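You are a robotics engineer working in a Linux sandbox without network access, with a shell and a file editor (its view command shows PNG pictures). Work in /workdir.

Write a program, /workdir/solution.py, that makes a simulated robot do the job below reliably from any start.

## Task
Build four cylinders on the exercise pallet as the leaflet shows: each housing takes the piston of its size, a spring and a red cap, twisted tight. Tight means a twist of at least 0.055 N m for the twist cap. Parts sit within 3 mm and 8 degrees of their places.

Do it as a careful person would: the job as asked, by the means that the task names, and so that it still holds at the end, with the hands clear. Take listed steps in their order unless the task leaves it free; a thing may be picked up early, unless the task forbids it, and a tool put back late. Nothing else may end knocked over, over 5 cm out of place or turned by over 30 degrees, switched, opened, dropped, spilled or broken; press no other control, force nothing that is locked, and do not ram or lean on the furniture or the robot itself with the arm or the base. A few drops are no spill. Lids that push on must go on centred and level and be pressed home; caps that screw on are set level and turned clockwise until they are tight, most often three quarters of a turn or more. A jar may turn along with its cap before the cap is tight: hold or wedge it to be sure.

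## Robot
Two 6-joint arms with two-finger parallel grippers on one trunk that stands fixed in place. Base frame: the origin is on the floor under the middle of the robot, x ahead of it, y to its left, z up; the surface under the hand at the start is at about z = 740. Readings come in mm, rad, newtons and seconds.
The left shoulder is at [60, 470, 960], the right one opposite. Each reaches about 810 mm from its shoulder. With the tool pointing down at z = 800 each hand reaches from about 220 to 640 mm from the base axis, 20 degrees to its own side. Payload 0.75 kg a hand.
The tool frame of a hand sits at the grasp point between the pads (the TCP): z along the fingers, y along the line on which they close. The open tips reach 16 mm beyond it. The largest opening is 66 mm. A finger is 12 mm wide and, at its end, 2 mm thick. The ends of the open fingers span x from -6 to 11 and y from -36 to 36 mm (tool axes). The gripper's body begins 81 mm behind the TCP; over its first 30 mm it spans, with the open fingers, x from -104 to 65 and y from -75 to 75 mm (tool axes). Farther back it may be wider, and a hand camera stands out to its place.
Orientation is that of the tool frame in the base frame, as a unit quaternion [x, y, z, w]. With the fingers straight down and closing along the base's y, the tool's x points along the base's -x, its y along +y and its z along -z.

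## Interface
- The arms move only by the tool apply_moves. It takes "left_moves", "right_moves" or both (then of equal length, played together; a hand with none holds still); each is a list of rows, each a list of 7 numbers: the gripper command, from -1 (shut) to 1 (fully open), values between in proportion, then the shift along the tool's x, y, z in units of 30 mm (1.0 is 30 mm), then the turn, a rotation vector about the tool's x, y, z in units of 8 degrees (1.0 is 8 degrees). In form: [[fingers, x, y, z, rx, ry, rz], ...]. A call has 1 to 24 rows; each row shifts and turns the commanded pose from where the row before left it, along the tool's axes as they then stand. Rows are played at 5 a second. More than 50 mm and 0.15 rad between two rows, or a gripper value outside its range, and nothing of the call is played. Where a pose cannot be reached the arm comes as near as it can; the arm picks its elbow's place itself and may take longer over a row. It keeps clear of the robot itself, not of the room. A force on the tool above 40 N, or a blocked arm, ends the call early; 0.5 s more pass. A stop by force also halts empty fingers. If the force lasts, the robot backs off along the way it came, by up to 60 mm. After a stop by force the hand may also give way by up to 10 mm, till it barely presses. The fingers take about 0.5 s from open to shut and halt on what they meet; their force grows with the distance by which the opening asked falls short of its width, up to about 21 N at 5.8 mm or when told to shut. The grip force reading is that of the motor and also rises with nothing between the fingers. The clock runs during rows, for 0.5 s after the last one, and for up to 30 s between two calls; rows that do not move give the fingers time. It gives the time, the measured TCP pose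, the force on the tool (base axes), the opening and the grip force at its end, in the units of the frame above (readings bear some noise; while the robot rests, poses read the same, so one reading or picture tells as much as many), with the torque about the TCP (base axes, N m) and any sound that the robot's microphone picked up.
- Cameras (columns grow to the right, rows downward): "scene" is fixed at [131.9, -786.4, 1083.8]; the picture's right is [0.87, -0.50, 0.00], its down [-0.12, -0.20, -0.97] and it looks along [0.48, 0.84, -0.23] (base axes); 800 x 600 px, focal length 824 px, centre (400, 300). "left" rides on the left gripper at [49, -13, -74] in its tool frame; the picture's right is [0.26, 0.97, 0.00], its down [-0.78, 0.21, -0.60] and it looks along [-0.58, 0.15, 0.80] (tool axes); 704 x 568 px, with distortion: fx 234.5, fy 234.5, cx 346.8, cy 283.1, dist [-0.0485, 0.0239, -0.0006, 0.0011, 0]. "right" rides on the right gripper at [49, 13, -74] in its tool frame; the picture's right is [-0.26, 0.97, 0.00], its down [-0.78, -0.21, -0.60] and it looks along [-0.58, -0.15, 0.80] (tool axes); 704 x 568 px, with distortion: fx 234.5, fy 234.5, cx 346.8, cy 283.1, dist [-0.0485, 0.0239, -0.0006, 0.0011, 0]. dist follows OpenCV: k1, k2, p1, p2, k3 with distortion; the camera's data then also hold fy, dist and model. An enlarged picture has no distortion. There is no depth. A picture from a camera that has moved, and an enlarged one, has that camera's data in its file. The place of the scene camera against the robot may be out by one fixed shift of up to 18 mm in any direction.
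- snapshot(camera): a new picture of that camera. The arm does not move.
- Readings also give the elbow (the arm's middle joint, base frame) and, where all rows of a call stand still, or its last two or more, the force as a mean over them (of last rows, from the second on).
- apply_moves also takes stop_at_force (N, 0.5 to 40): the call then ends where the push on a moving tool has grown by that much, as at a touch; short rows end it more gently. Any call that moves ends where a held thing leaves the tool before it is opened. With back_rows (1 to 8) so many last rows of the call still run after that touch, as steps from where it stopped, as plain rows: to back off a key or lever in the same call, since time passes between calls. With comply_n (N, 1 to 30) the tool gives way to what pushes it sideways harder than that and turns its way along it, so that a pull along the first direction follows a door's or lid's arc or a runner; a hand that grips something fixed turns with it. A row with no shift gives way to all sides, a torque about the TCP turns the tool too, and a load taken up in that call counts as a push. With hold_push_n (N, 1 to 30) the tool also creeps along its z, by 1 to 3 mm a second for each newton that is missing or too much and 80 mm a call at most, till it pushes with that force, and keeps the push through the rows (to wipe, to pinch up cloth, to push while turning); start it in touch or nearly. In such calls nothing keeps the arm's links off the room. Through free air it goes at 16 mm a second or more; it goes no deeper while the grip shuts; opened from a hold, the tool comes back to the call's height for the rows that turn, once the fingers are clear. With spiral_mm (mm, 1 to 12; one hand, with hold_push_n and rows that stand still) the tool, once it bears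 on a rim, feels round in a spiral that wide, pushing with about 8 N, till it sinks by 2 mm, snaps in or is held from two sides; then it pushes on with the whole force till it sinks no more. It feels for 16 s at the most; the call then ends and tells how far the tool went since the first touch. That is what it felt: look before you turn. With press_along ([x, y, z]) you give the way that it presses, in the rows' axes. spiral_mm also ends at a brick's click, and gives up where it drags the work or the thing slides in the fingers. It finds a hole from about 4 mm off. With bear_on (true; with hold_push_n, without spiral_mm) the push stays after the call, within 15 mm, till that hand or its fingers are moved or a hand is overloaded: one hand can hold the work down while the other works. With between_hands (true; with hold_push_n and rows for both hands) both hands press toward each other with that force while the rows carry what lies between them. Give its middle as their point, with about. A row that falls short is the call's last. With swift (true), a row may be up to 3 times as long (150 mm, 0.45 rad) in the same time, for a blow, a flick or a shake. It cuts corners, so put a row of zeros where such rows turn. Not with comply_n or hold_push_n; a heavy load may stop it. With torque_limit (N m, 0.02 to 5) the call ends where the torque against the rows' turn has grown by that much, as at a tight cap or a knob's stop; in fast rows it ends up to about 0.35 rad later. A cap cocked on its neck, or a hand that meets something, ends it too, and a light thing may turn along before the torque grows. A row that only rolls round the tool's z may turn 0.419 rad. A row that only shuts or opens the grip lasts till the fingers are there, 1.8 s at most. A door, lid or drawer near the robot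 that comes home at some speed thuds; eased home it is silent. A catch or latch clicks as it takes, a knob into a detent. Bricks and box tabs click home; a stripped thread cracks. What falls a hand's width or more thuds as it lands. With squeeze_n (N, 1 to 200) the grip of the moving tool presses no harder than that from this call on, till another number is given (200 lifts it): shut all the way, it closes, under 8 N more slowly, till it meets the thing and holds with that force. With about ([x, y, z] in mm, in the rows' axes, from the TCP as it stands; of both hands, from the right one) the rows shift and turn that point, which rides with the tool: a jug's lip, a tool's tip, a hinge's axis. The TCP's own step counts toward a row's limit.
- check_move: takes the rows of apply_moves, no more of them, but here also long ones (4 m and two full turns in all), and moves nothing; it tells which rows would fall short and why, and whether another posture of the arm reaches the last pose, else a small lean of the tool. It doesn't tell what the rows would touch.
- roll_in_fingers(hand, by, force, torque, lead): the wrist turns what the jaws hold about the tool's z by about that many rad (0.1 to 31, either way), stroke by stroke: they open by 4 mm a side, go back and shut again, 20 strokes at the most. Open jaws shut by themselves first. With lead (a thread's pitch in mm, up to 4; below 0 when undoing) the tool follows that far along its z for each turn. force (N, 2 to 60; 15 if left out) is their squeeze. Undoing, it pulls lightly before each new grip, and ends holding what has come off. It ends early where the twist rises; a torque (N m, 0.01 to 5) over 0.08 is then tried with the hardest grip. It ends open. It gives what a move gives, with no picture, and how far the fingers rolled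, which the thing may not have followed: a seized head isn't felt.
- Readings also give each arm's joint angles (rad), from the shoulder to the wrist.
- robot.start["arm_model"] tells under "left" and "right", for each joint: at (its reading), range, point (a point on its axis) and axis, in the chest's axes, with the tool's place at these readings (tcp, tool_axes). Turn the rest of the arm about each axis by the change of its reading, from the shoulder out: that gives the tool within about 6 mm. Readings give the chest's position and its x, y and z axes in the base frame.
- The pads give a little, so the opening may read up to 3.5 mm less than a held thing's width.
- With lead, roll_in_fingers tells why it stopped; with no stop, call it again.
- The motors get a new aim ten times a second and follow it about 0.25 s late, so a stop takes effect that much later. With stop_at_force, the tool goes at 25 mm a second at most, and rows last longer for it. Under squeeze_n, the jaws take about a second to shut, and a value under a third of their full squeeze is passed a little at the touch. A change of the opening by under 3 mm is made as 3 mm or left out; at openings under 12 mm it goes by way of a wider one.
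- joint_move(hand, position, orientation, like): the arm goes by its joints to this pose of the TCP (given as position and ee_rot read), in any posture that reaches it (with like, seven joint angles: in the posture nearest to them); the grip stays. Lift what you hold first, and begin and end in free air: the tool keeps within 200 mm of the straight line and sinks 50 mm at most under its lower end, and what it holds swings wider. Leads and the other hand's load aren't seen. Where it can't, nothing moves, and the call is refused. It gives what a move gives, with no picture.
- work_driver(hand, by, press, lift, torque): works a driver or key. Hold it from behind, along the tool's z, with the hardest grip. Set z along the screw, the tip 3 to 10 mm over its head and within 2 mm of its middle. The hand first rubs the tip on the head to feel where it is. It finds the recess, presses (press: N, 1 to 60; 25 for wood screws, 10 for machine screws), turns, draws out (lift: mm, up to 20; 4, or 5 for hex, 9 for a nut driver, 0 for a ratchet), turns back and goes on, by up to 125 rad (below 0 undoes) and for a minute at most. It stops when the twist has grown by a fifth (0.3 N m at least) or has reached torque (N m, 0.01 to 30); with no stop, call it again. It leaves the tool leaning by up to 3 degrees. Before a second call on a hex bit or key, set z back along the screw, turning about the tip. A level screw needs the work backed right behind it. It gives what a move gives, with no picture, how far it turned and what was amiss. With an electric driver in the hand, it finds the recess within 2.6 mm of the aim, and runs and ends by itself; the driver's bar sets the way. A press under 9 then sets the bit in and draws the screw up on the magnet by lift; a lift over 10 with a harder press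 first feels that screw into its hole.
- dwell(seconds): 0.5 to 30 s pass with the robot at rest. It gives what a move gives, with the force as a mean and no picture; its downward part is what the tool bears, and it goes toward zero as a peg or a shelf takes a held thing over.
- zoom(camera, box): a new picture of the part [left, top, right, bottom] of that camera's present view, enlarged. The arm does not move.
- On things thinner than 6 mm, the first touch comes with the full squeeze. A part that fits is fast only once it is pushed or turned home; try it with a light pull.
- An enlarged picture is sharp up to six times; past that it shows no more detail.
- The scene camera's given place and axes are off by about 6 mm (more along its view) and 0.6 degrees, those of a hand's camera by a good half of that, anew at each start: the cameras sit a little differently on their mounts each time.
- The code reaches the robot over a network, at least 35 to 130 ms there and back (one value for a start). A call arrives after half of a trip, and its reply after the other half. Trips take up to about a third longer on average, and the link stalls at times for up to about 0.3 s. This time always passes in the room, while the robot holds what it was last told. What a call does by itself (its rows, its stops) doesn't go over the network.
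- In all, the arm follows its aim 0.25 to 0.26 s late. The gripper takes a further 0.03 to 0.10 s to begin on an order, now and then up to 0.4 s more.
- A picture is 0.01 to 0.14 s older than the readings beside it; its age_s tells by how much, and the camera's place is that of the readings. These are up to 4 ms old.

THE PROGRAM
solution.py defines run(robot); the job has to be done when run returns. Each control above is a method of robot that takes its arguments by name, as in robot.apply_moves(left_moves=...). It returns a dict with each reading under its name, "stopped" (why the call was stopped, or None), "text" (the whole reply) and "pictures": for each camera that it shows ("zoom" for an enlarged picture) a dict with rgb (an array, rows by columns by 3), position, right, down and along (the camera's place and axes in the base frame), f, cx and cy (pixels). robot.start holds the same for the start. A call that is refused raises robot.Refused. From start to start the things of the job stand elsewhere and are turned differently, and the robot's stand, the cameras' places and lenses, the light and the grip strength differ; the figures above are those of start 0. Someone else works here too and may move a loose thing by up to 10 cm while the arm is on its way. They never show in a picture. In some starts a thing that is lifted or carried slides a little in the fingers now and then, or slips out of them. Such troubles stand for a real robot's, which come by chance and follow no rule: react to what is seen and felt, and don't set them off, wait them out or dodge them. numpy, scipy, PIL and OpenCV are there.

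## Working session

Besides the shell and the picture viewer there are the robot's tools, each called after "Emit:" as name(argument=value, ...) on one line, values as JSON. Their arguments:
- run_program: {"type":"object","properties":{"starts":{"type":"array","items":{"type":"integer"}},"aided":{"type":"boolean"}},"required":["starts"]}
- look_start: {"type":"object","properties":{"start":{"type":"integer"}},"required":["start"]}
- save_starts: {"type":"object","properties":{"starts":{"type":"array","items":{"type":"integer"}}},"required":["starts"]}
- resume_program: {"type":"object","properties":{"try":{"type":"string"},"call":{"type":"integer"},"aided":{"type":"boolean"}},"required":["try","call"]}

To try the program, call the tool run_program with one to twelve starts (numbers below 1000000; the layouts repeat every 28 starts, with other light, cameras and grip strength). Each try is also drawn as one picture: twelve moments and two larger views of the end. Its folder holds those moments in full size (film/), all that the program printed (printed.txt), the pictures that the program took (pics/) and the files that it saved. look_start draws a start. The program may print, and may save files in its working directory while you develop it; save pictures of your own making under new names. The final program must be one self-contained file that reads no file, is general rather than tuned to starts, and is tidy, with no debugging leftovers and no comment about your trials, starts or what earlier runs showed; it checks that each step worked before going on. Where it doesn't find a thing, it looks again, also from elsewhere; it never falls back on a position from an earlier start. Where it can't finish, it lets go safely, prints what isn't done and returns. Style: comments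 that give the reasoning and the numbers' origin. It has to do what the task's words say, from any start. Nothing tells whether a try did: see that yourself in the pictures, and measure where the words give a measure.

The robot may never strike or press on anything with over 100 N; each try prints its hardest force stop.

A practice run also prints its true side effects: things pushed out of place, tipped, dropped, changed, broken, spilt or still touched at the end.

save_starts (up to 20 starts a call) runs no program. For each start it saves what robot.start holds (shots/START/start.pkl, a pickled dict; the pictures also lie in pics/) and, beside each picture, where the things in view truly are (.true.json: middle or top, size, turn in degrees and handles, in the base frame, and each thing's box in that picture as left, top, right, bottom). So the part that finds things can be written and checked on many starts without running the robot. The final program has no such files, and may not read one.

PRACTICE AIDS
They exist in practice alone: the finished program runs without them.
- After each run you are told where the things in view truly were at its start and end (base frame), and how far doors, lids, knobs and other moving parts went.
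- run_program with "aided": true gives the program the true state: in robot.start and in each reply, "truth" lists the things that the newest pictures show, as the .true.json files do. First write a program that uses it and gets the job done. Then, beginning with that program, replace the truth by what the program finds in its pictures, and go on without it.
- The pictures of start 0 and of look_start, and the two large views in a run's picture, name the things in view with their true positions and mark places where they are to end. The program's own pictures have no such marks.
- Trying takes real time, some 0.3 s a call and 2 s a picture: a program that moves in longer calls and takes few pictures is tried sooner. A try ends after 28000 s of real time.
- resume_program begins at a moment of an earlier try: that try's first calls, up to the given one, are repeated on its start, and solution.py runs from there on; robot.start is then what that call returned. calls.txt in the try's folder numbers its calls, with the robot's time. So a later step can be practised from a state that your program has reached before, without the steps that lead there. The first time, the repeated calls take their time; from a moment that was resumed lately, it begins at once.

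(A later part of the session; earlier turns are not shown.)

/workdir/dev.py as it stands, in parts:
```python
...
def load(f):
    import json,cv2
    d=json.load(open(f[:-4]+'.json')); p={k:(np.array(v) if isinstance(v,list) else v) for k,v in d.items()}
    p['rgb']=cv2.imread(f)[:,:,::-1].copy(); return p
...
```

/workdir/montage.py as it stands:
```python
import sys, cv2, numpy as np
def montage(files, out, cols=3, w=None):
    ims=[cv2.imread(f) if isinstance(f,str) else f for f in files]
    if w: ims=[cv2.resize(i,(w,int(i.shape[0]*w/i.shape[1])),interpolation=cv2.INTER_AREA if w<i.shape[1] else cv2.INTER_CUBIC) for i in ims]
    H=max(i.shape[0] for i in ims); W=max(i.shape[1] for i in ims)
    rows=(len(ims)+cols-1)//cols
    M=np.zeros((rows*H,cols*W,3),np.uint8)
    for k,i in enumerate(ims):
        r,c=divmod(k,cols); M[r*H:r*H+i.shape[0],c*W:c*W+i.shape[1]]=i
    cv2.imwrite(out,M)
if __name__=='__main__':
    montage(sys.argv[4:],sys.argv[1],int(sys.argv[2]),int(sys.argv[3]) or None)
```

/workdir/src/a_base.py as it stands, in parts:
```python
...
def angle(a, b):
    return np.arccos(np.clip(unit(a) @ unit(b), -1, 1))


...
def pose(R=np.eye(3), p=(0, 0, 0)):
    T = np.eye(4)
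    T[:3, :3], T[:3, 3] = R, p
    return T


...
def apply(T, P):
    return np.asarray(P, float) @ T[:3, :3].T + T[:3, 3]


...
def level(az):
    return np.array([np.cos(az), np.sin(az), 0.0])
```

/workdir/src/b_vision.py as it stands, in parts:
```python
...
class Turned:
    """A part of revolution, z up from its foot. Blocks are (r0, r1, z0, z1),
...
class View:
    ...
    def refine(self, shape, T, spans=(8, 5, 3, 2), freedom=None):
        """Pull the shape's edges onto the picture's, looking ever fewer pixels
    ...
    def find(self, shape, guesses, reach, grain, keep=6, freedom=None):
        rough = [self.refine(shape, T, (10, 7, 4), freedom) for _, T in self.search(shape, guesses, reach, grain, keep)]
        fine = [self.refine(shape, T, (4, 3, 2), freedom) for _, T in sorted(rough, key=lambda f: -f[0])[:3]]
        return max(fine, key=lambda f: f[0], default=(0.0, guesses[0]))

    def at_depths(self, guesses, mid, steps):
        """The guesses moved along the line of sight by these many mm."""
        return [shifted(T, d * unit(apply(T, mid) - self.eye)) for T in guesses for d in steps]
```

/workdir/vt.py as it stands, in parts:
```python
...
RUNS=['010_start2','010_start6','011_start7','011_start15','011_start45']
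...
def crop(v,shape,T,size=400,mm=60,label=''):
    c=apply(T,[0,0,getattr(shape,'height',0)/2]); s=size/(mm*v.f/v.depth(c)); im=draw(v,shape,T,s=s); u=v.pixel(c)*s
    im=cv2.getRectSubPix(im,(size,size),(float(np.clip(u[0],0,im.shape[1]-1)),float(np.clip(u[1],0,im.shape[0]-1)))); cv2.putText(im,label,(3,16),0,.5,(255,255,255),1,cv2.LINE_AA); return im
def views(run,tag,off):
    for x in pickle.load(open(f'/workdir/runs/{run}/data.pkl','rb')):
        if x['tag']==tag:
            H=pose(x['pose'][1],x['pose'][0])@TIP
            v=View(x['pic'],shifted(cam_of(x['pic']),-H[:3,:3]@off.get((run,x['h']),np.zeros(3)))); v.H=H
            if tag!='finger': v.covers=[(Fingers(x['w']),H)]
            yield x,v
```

```bash
cd /workdir && cat > t4.py <<'EOF'
from vt import *
off=pickle.load(open('off.pkl','rb'))
ims={}
for r in RUNS:
    for x,v in views(r,'part',off):
        t=x['true']; im=v.rgb[:,:,::-1].copy(); cv2.putText(im,f"{r} {t['name']} T{t['tilt']}",(3,20),0,.7,(255,255,255),2)
        ims.setdefault(t['name'].split()[1],[]).append(im)
for k in ims: print(k,len(ims[k])); montage(ims[k][:20],f'v/p_{k}.png',5,380)
EOF
python3 t4.py
```

```text
housing 20
piston 20
spring 20
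cap 10
```

View /workdir/v/p_housing.png

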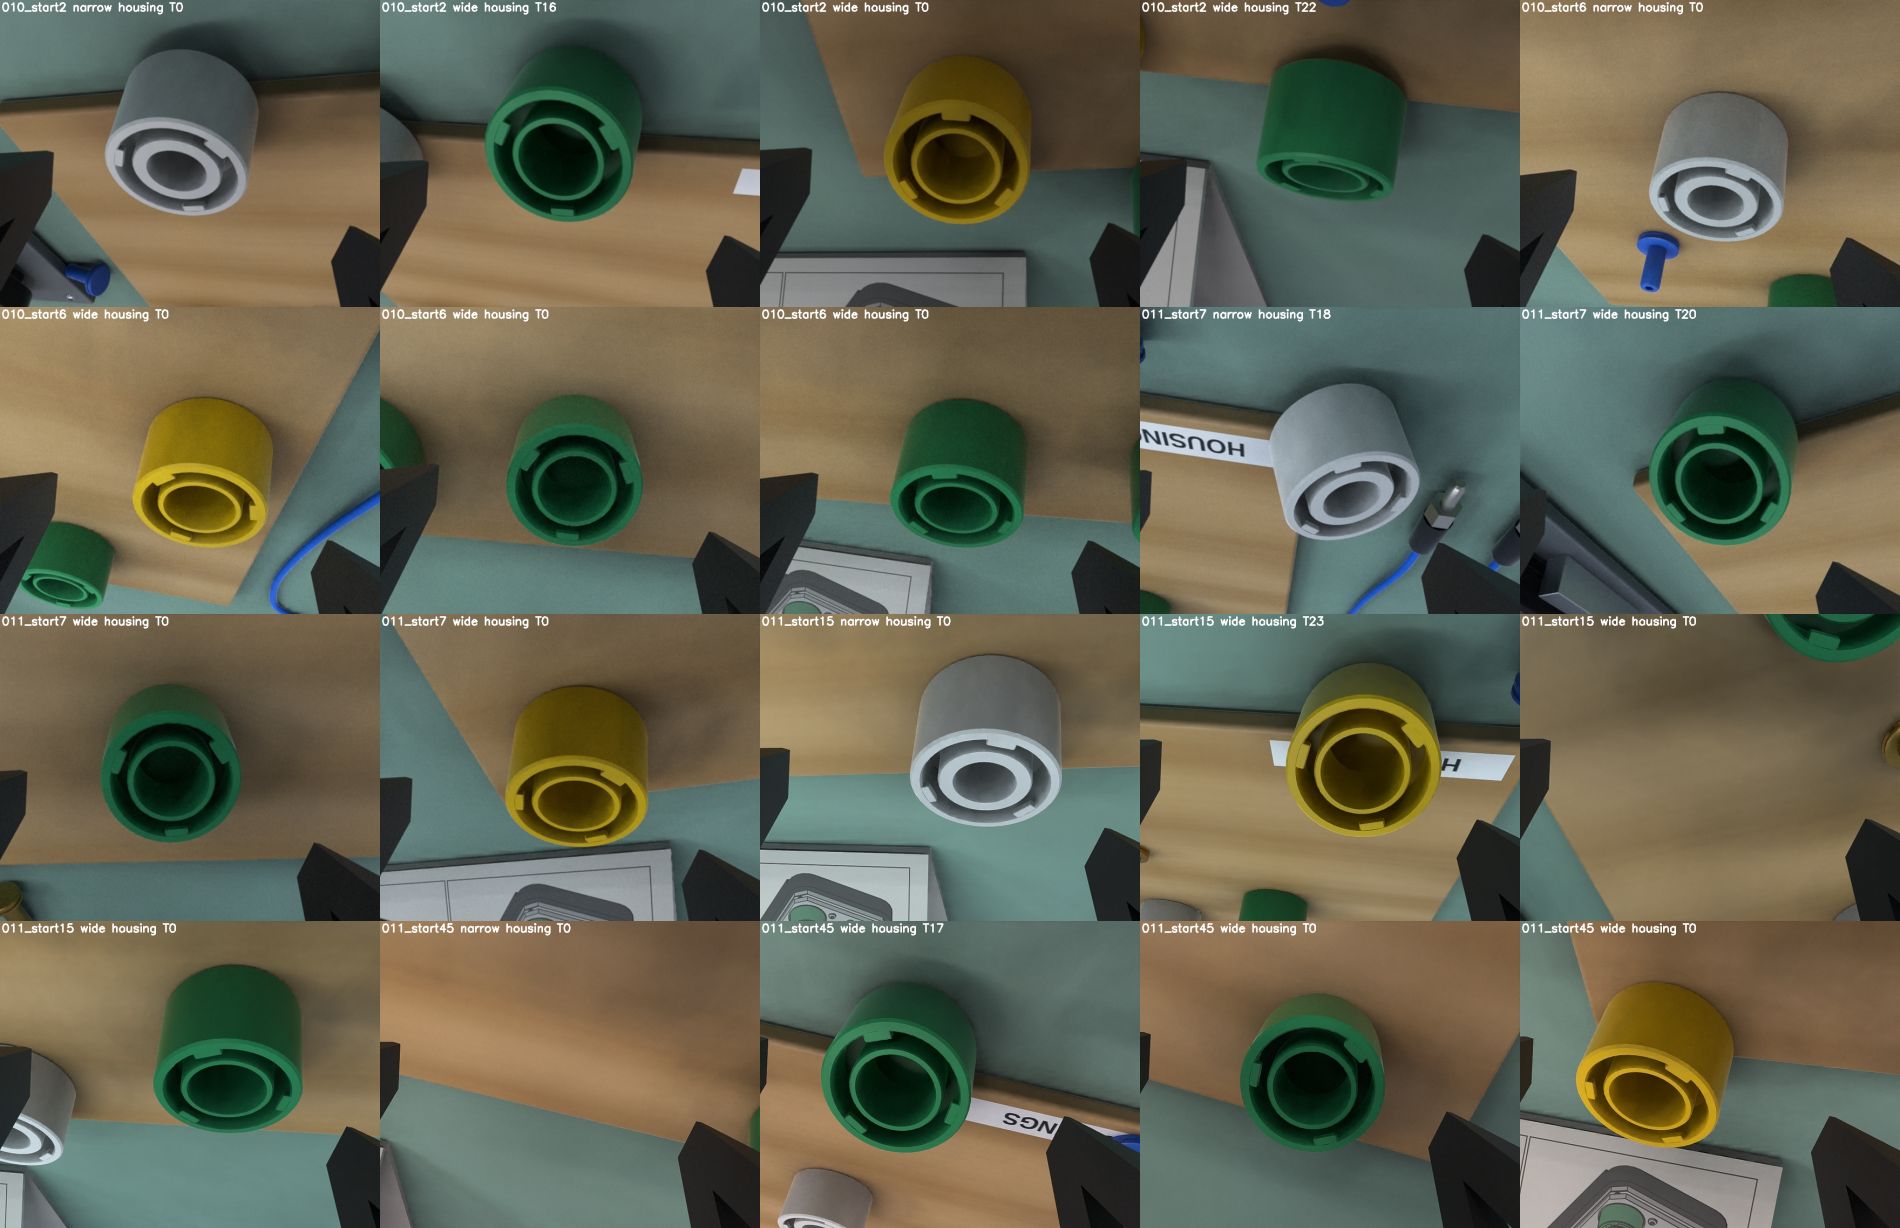

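```bash
cd /workdir && cat > t5.py <<'EOF'
from vt import *
off=pickle.load(open('off.pkl','rb'))
def housing(bore,ri=17.7,rt=12.6,zt=23,ch=.7,R=20,H=25):
    return Turned([(ri,R,0,H),(bore,rt,0,zt),(0,R,0,4)],[(R,0,0),(R,H-ch,0),(ri,H,1),(rt,zt,-1),(bore,zt,1)],[(R,0,H-ch)],1.5)
def tilts(c,h,ts):
    out=[]
    for t,n in ts:
        for k in range(n):
            R=rot(level(2*np.pi*k/n)*t*DEG); out.append(pose(R,c-R[:,2]*h/2))
    return out
if __name__=='__main__':
  ims=[];res=[]
  for r in RUNS:
    for x,v in views(r,'part',off):
        t=x['true']
        if 'housing' not in t['name']: continue
        S=housing(8.6 if 'narrow' in t['name'] else 11); c=np.array(t['centre']); t0=time.time()
        G=v.at_depths(tilts(c,25,[(0,1),(12,6),(22,8)]),[0,0,12],(-14,-7,0,7,14))
        sc,T=v.find(S,G,25,1.0)
        e=apply(T,[0,0,12.5])-c
        print(r,t['name'],t['tilt'],'%.2f'%sc,e,'axis',T[:3,2]/DEG*[1,1,0],'tilt %.1f'%(angle(T[:3,2],UP)/DEG),'%.2fs'%(time.time()-t0))
        ims.append(crop(v,S,T,380,58,'%.2f'%sc)); res.append((r,t,sc,T))
  montage(ims,'v/a.png',5); pickle.dump(res,open('v/hous.pkl','wb'))
EOF
python3 t5.py
```

```text
010_start2 narrow housing 0 0.58 [-2.13 -4.51  1.49] axis [-0.15 -2.84  0.  ] tilt 2.8 0.16s
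010_start2 wide housing 16 0.56 [-0.82 -4.2   0.72] axis [-15.    -1.99   0.  ] tilt 15.3 0.16s
010_start2 wide housing 0 0.56 [ 1.35 -0.21  0.31] axis [ 0.38 -3.24  0.  ] tilt 3.3 0.16s
010_start2 wide housing 22 0.53 [ 0.31 -3.14  0.34] axis [19.06 -3.59  0.  ] tilt 19.8 0.16s
010_start6 narrow housing 0 0.60 [2.37 0.39 5.11] axis [-0.47 -0.23  0.  ] tilt 0.5 0.16s
010_start6 wide housing 0 0.55 [2.27 2.69 4.79] axis [-2.56 -0.49  0.  ] tilt 2.6 0.16s
010_start6 wide housing 0 0.59 [ 2.62 -1.12  1.3 ] axis [0.22 1.36 0.  ] tilt 1.4 0.16s
010_start6 wide housing 0 0.54 [2.43 0.66 4.57] axis [-2.96  0.06  0.  ] tilt 3.0 0.16s
011_start7 narrow housing 18 0.54 [0.19 7.49 1.56] axis [-0.61 20.33  0.  ] tilt 20.8 0.16s
011_start7 wide housing 20 0.61 [4.8  7.61 0.14] axis [-16.81   0.39   0.  ] tilt 17.1 0.16s
011_start7 wide housing 0 0.58 [-0.01 -2.35  0.91] axis [2.03 4.4  0.  ] tilt 4.9 0.16s
011_start7 wide housing 0 0.58 [2.45 6.25 2.12] axis [2.34 3.56 0.  ] tilt 4.3 0.16s
011_start15 narrow housing 0 0.58 [1.31 7.76 1.45] axis [2.47 2.48 0.  ] tilt 3.5 0.16s
011_start15 wide housing 23 0.64 [1.67 6.72 0.78] axis [-20.2    0.23   0.  ] tilt 20.6 0.16s
011_start15 wide housing 0 0.19 [-25.47   4.74  68.7 ] axis [-22.24  25.67   0.  ] tilt 36.4 0.16s
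011_start15 wide housing 0 0.54 [1.5  8.88 0.52] axis [-0.4   2.11  0.  ] tilt 2.1 0.16s
011_start45 narrow housing 0 0.34 [ 46.95  30.85 -23.24] axis [33.09 -6.08  0.  ] tilt 36.0 0.15s
011_start45 wide housing 17 0.58 [ 0.71 -8.12  7.21] axis [-19.79  -1.72   0.  ] tilt 20.3 0.16s
011_start45 wide housing 0 0.60 [5.61 1.24 1.2 ] axis [-3.05 -3.69  0.  ] tilt 4.8 0.16s
011_start45 wide housing 0 0.63 [-0.05 -9.47  7.87] axis [-5.07 -4.21  0.  ] tilt 6.6 0.16s
```

View /workdir/v/a.png

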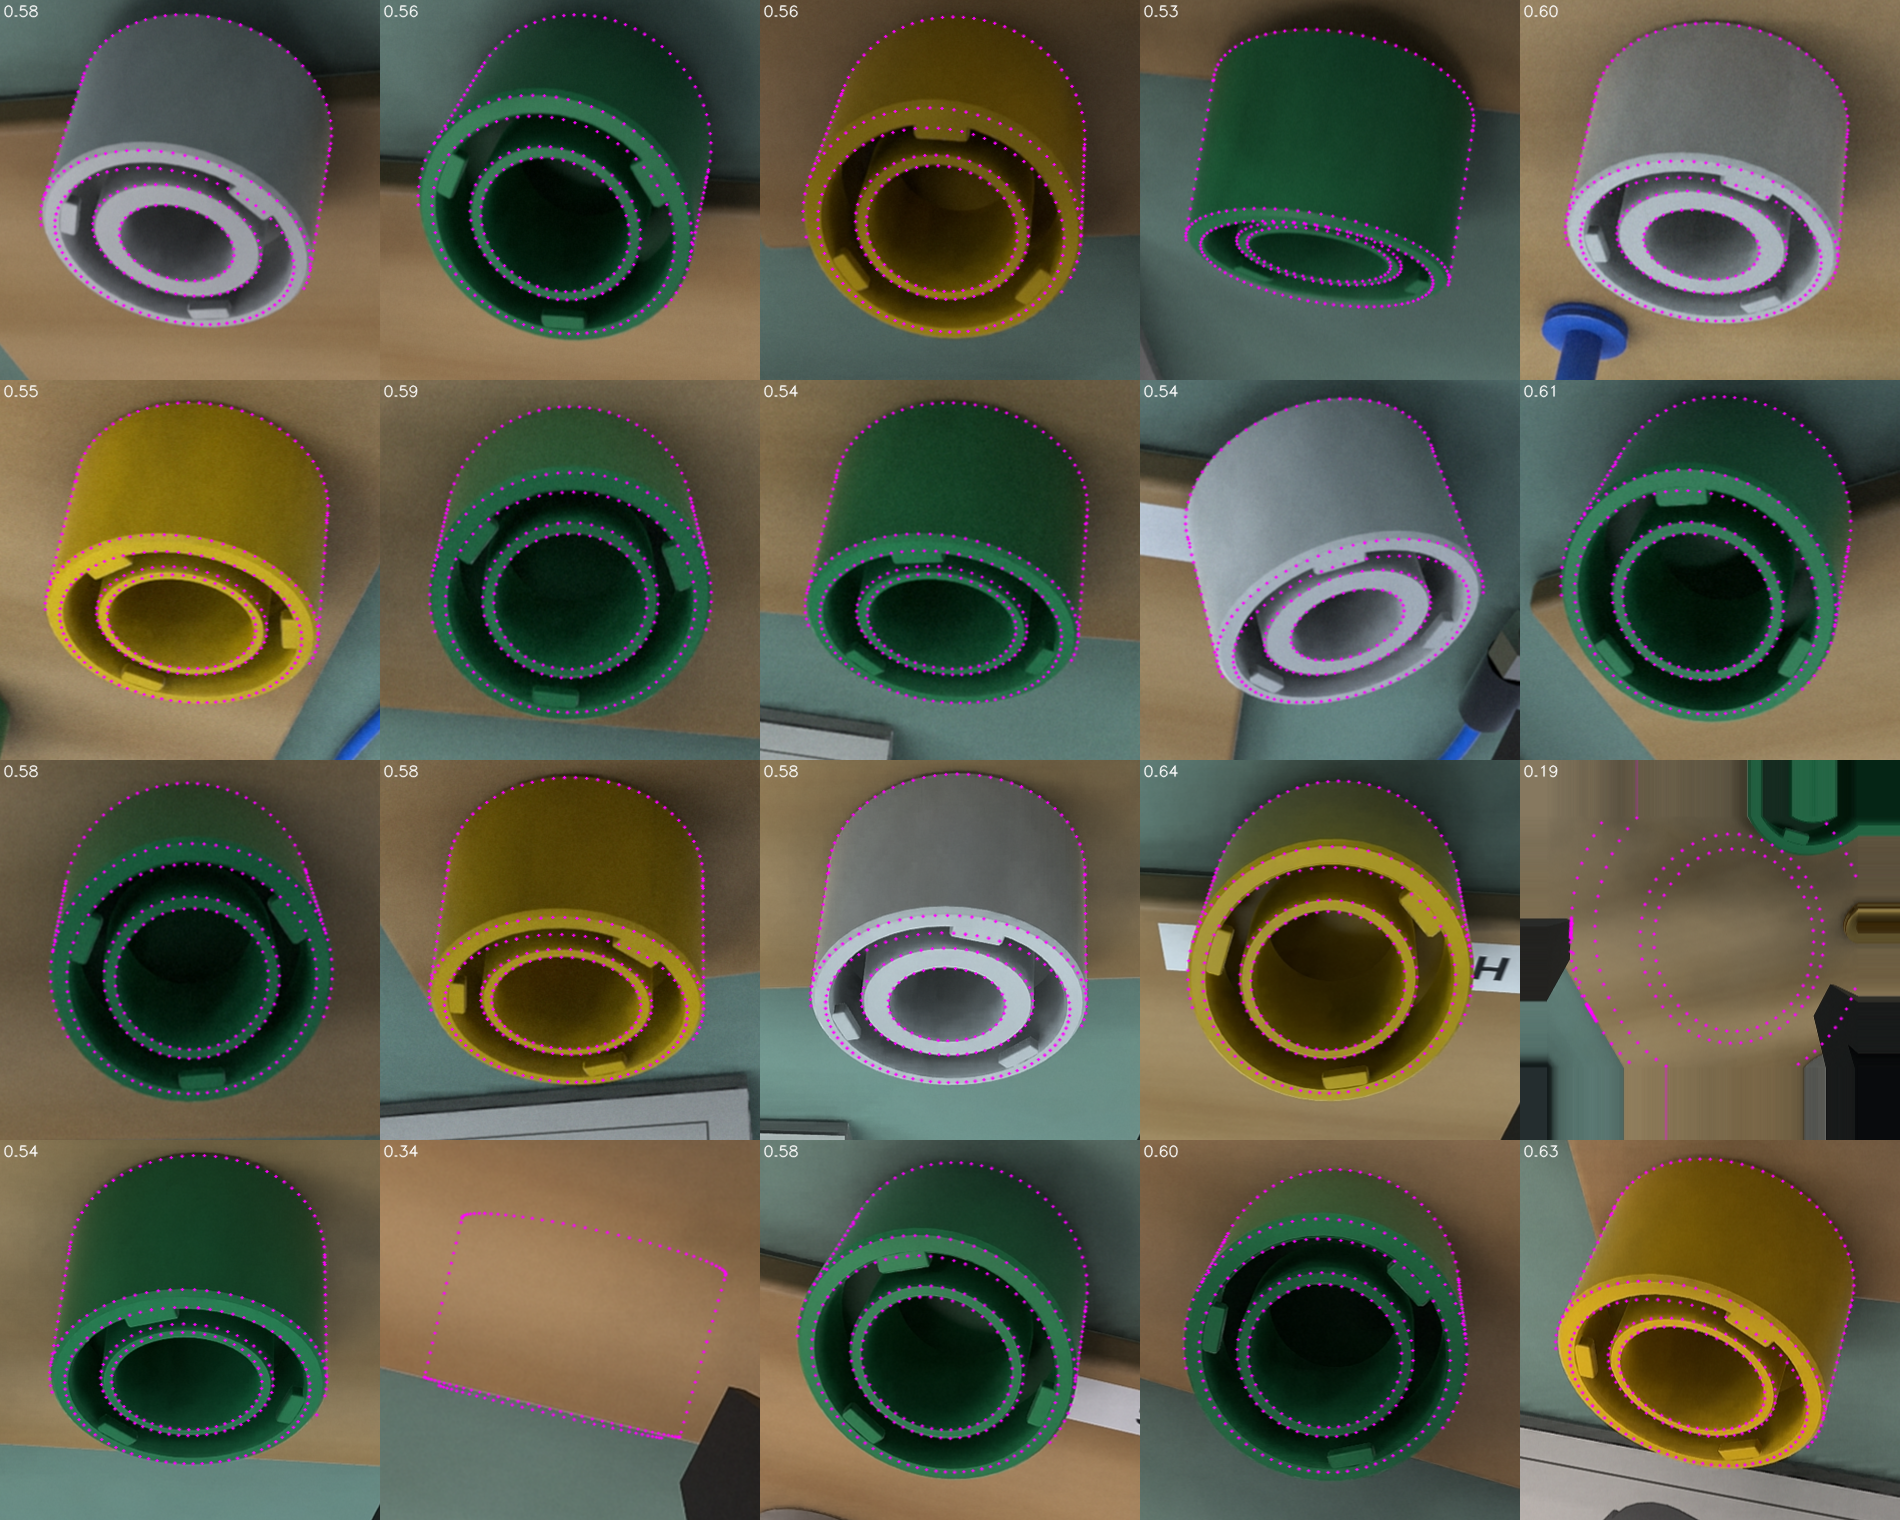

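```bash
cd /workdir && cat > cal.py <<'EOF'
from vt import *
def calibrate(make,par,items,steps=(.5,.25,.12,.06),fixed=(),spans=(4,2.5,2)):
    """items: [view,T,arg]"""
    def ev(p,commit=False):
        s=0;S={}
        for it in items:
            if it[2] not in S: S[it[2]]=make(it[2],**p)
            sc,T=it[0].refine(S[it[2]],it[1],spans); s+=sc
            if commit: it[1]=T
        return s/len(items)
    best=ev(par,True); best=ev(par,True)
    for st in steps:
        for rep in range(4):
            imp=False
            for k in par:
                if k in fixed: continue
                for d in (st,-st):
                    ok=False
                    while True:
                        p=dict(par); p[k]+=d; s=ev(p)
                        if s>best+2e-4: par,best,imp,ok=p,s,True,True
                        else: break
                    if ok: break
            best=ev(par,True)
            if not imp: break
        print(st,'%.3f'%best,{k:round(v,2) for k,v in par.items()},flush=True)
    return par
EOF
cat > t6.py <<'EOF'
from cal import *
off=pickle.load(open('off.pkl','rb')); res=pickle.load(open('v/hous.pkl','rb'))
vs=[v for r in RUNS for x,v in views(r,'part',off) if 'housing' in x['true']['name']]
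items=[[v,T,'narrow' in t['name']] for v,(r,t,sc,T) in zip(vs,res) if sc>.45]
def make(narrow,bw,bn,ri,rt,zt,ch,R,H,z0,rtop):
    bore=bn if narrow else bw
    return Turned([(ri,R,z0,H-ch),(ri,rtop,0,H),(bore,rt,0,zt),(0,R,z0,4)],[(R,z0,0),(R,H-ch,0),(rtop,H,0),(ri,H,1),(rt,zt,-1),(bore,zt,1)],[(R,z0,H-ch)],1.5)
par=calibrate(make,dict(bw=11,bn=8.6,ri=17.5,rt=12.6,zt=24,ch=1,R=20,H=25,z0=0,rtop=19.2),items,fixed=('R','H'))
montage([crop(v,make(a,**par),T,620,54,'%.2f'%v.refine(make(a,**par),T,(2,))[0]) for v,T,a in items[::3]],'v/a.png',3)
for v,T,a in items: print(apply(T,[0,0,12.5]),T[:3,2]/DEG)
EOF
time python3 t6.py
```

```text
0.5 0.730 {'bw': 11, 'bn': 8.6, 'ri': 17.5, 'rt': 12.6, 'zt': 24.0, 'ch': 1.0, 'R': 20, 'H': 25, 'z0': 0.5, 'rtop': 19.7}
0.25 0.748 {'bw': 11, 'bn': 8.6, 'ri': 17.5, 'rt': 12.35, 'zt': 24.0, 'ch': 1.0, 'R': 20, 'H': 25, 'z0': 0.5, 'rtop': 19.7}
0.12 0.800 {'bw': 10.88, 'bn': 8.48, 'ri': 17.38, 'rt': 12.35, 'zt': 24.0, 'ch': 0.88, 'R': 20, 'H': 25, 'z0': 0.62, 'rtop': 19.46}
0.06 0.807 {'bw': 10.82, 'bn': 8.48, 'ri': 17.32, 'rt': 12.29, 'zt': 24.0, 'ch': 0.88, 'R': 20, 'H': 25, 'z0': 0.68, 'rtop': 19.46}
[464.95 227.49 760.64] [-0.97 -2.31 57.24]
[450.81 302.96 757.52] [-15.89  -1.16  55.04]
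[646.01 199.96 760.17] [-0.92 -2.72 57.22]
[670.89 268.99 758.84] [20.87 -3.97 53.21]
[536.47 274.37 764.26] [-1.38 -0.02 57.28]
[551.34 428.68 764.05] [-1.35 -0.52 57.28]
[634.29 375.84 761.22] [-0.79  1.2  57.28]
[642.38 307.71 763.88] [-1.42 -0.07 57.28]
[466.41 457.24 758.63] [-1.43 19.93 53.7 ]
[461.41 208.86 759.14] [-17.85   1.19  54.43]
[618.61 346.63 761.1 ] [ 0.91  4.41 57.12]
[639.52 202.18 761.23] [ 1.41  3.83 57.15]
[641.33 275.73 760.66] [ 1.46  2.61 57.22]
[461.27 394.71 759.73] [-21.47   0.21  53.12]
[609.47 352.85 759.79] [ 1.05  2.42 57.24]
[453.15 377.95 765.2 ] [-21.02  -1.25  53.29]
[642.21 437.22 761.48] [-4.31 -3.82 57.01]
[664.07 226.58 767.02] [-5.8  -3.73 56.88]
real	0m34.810s
user	0m34.775s
sys	0m0.236s
```

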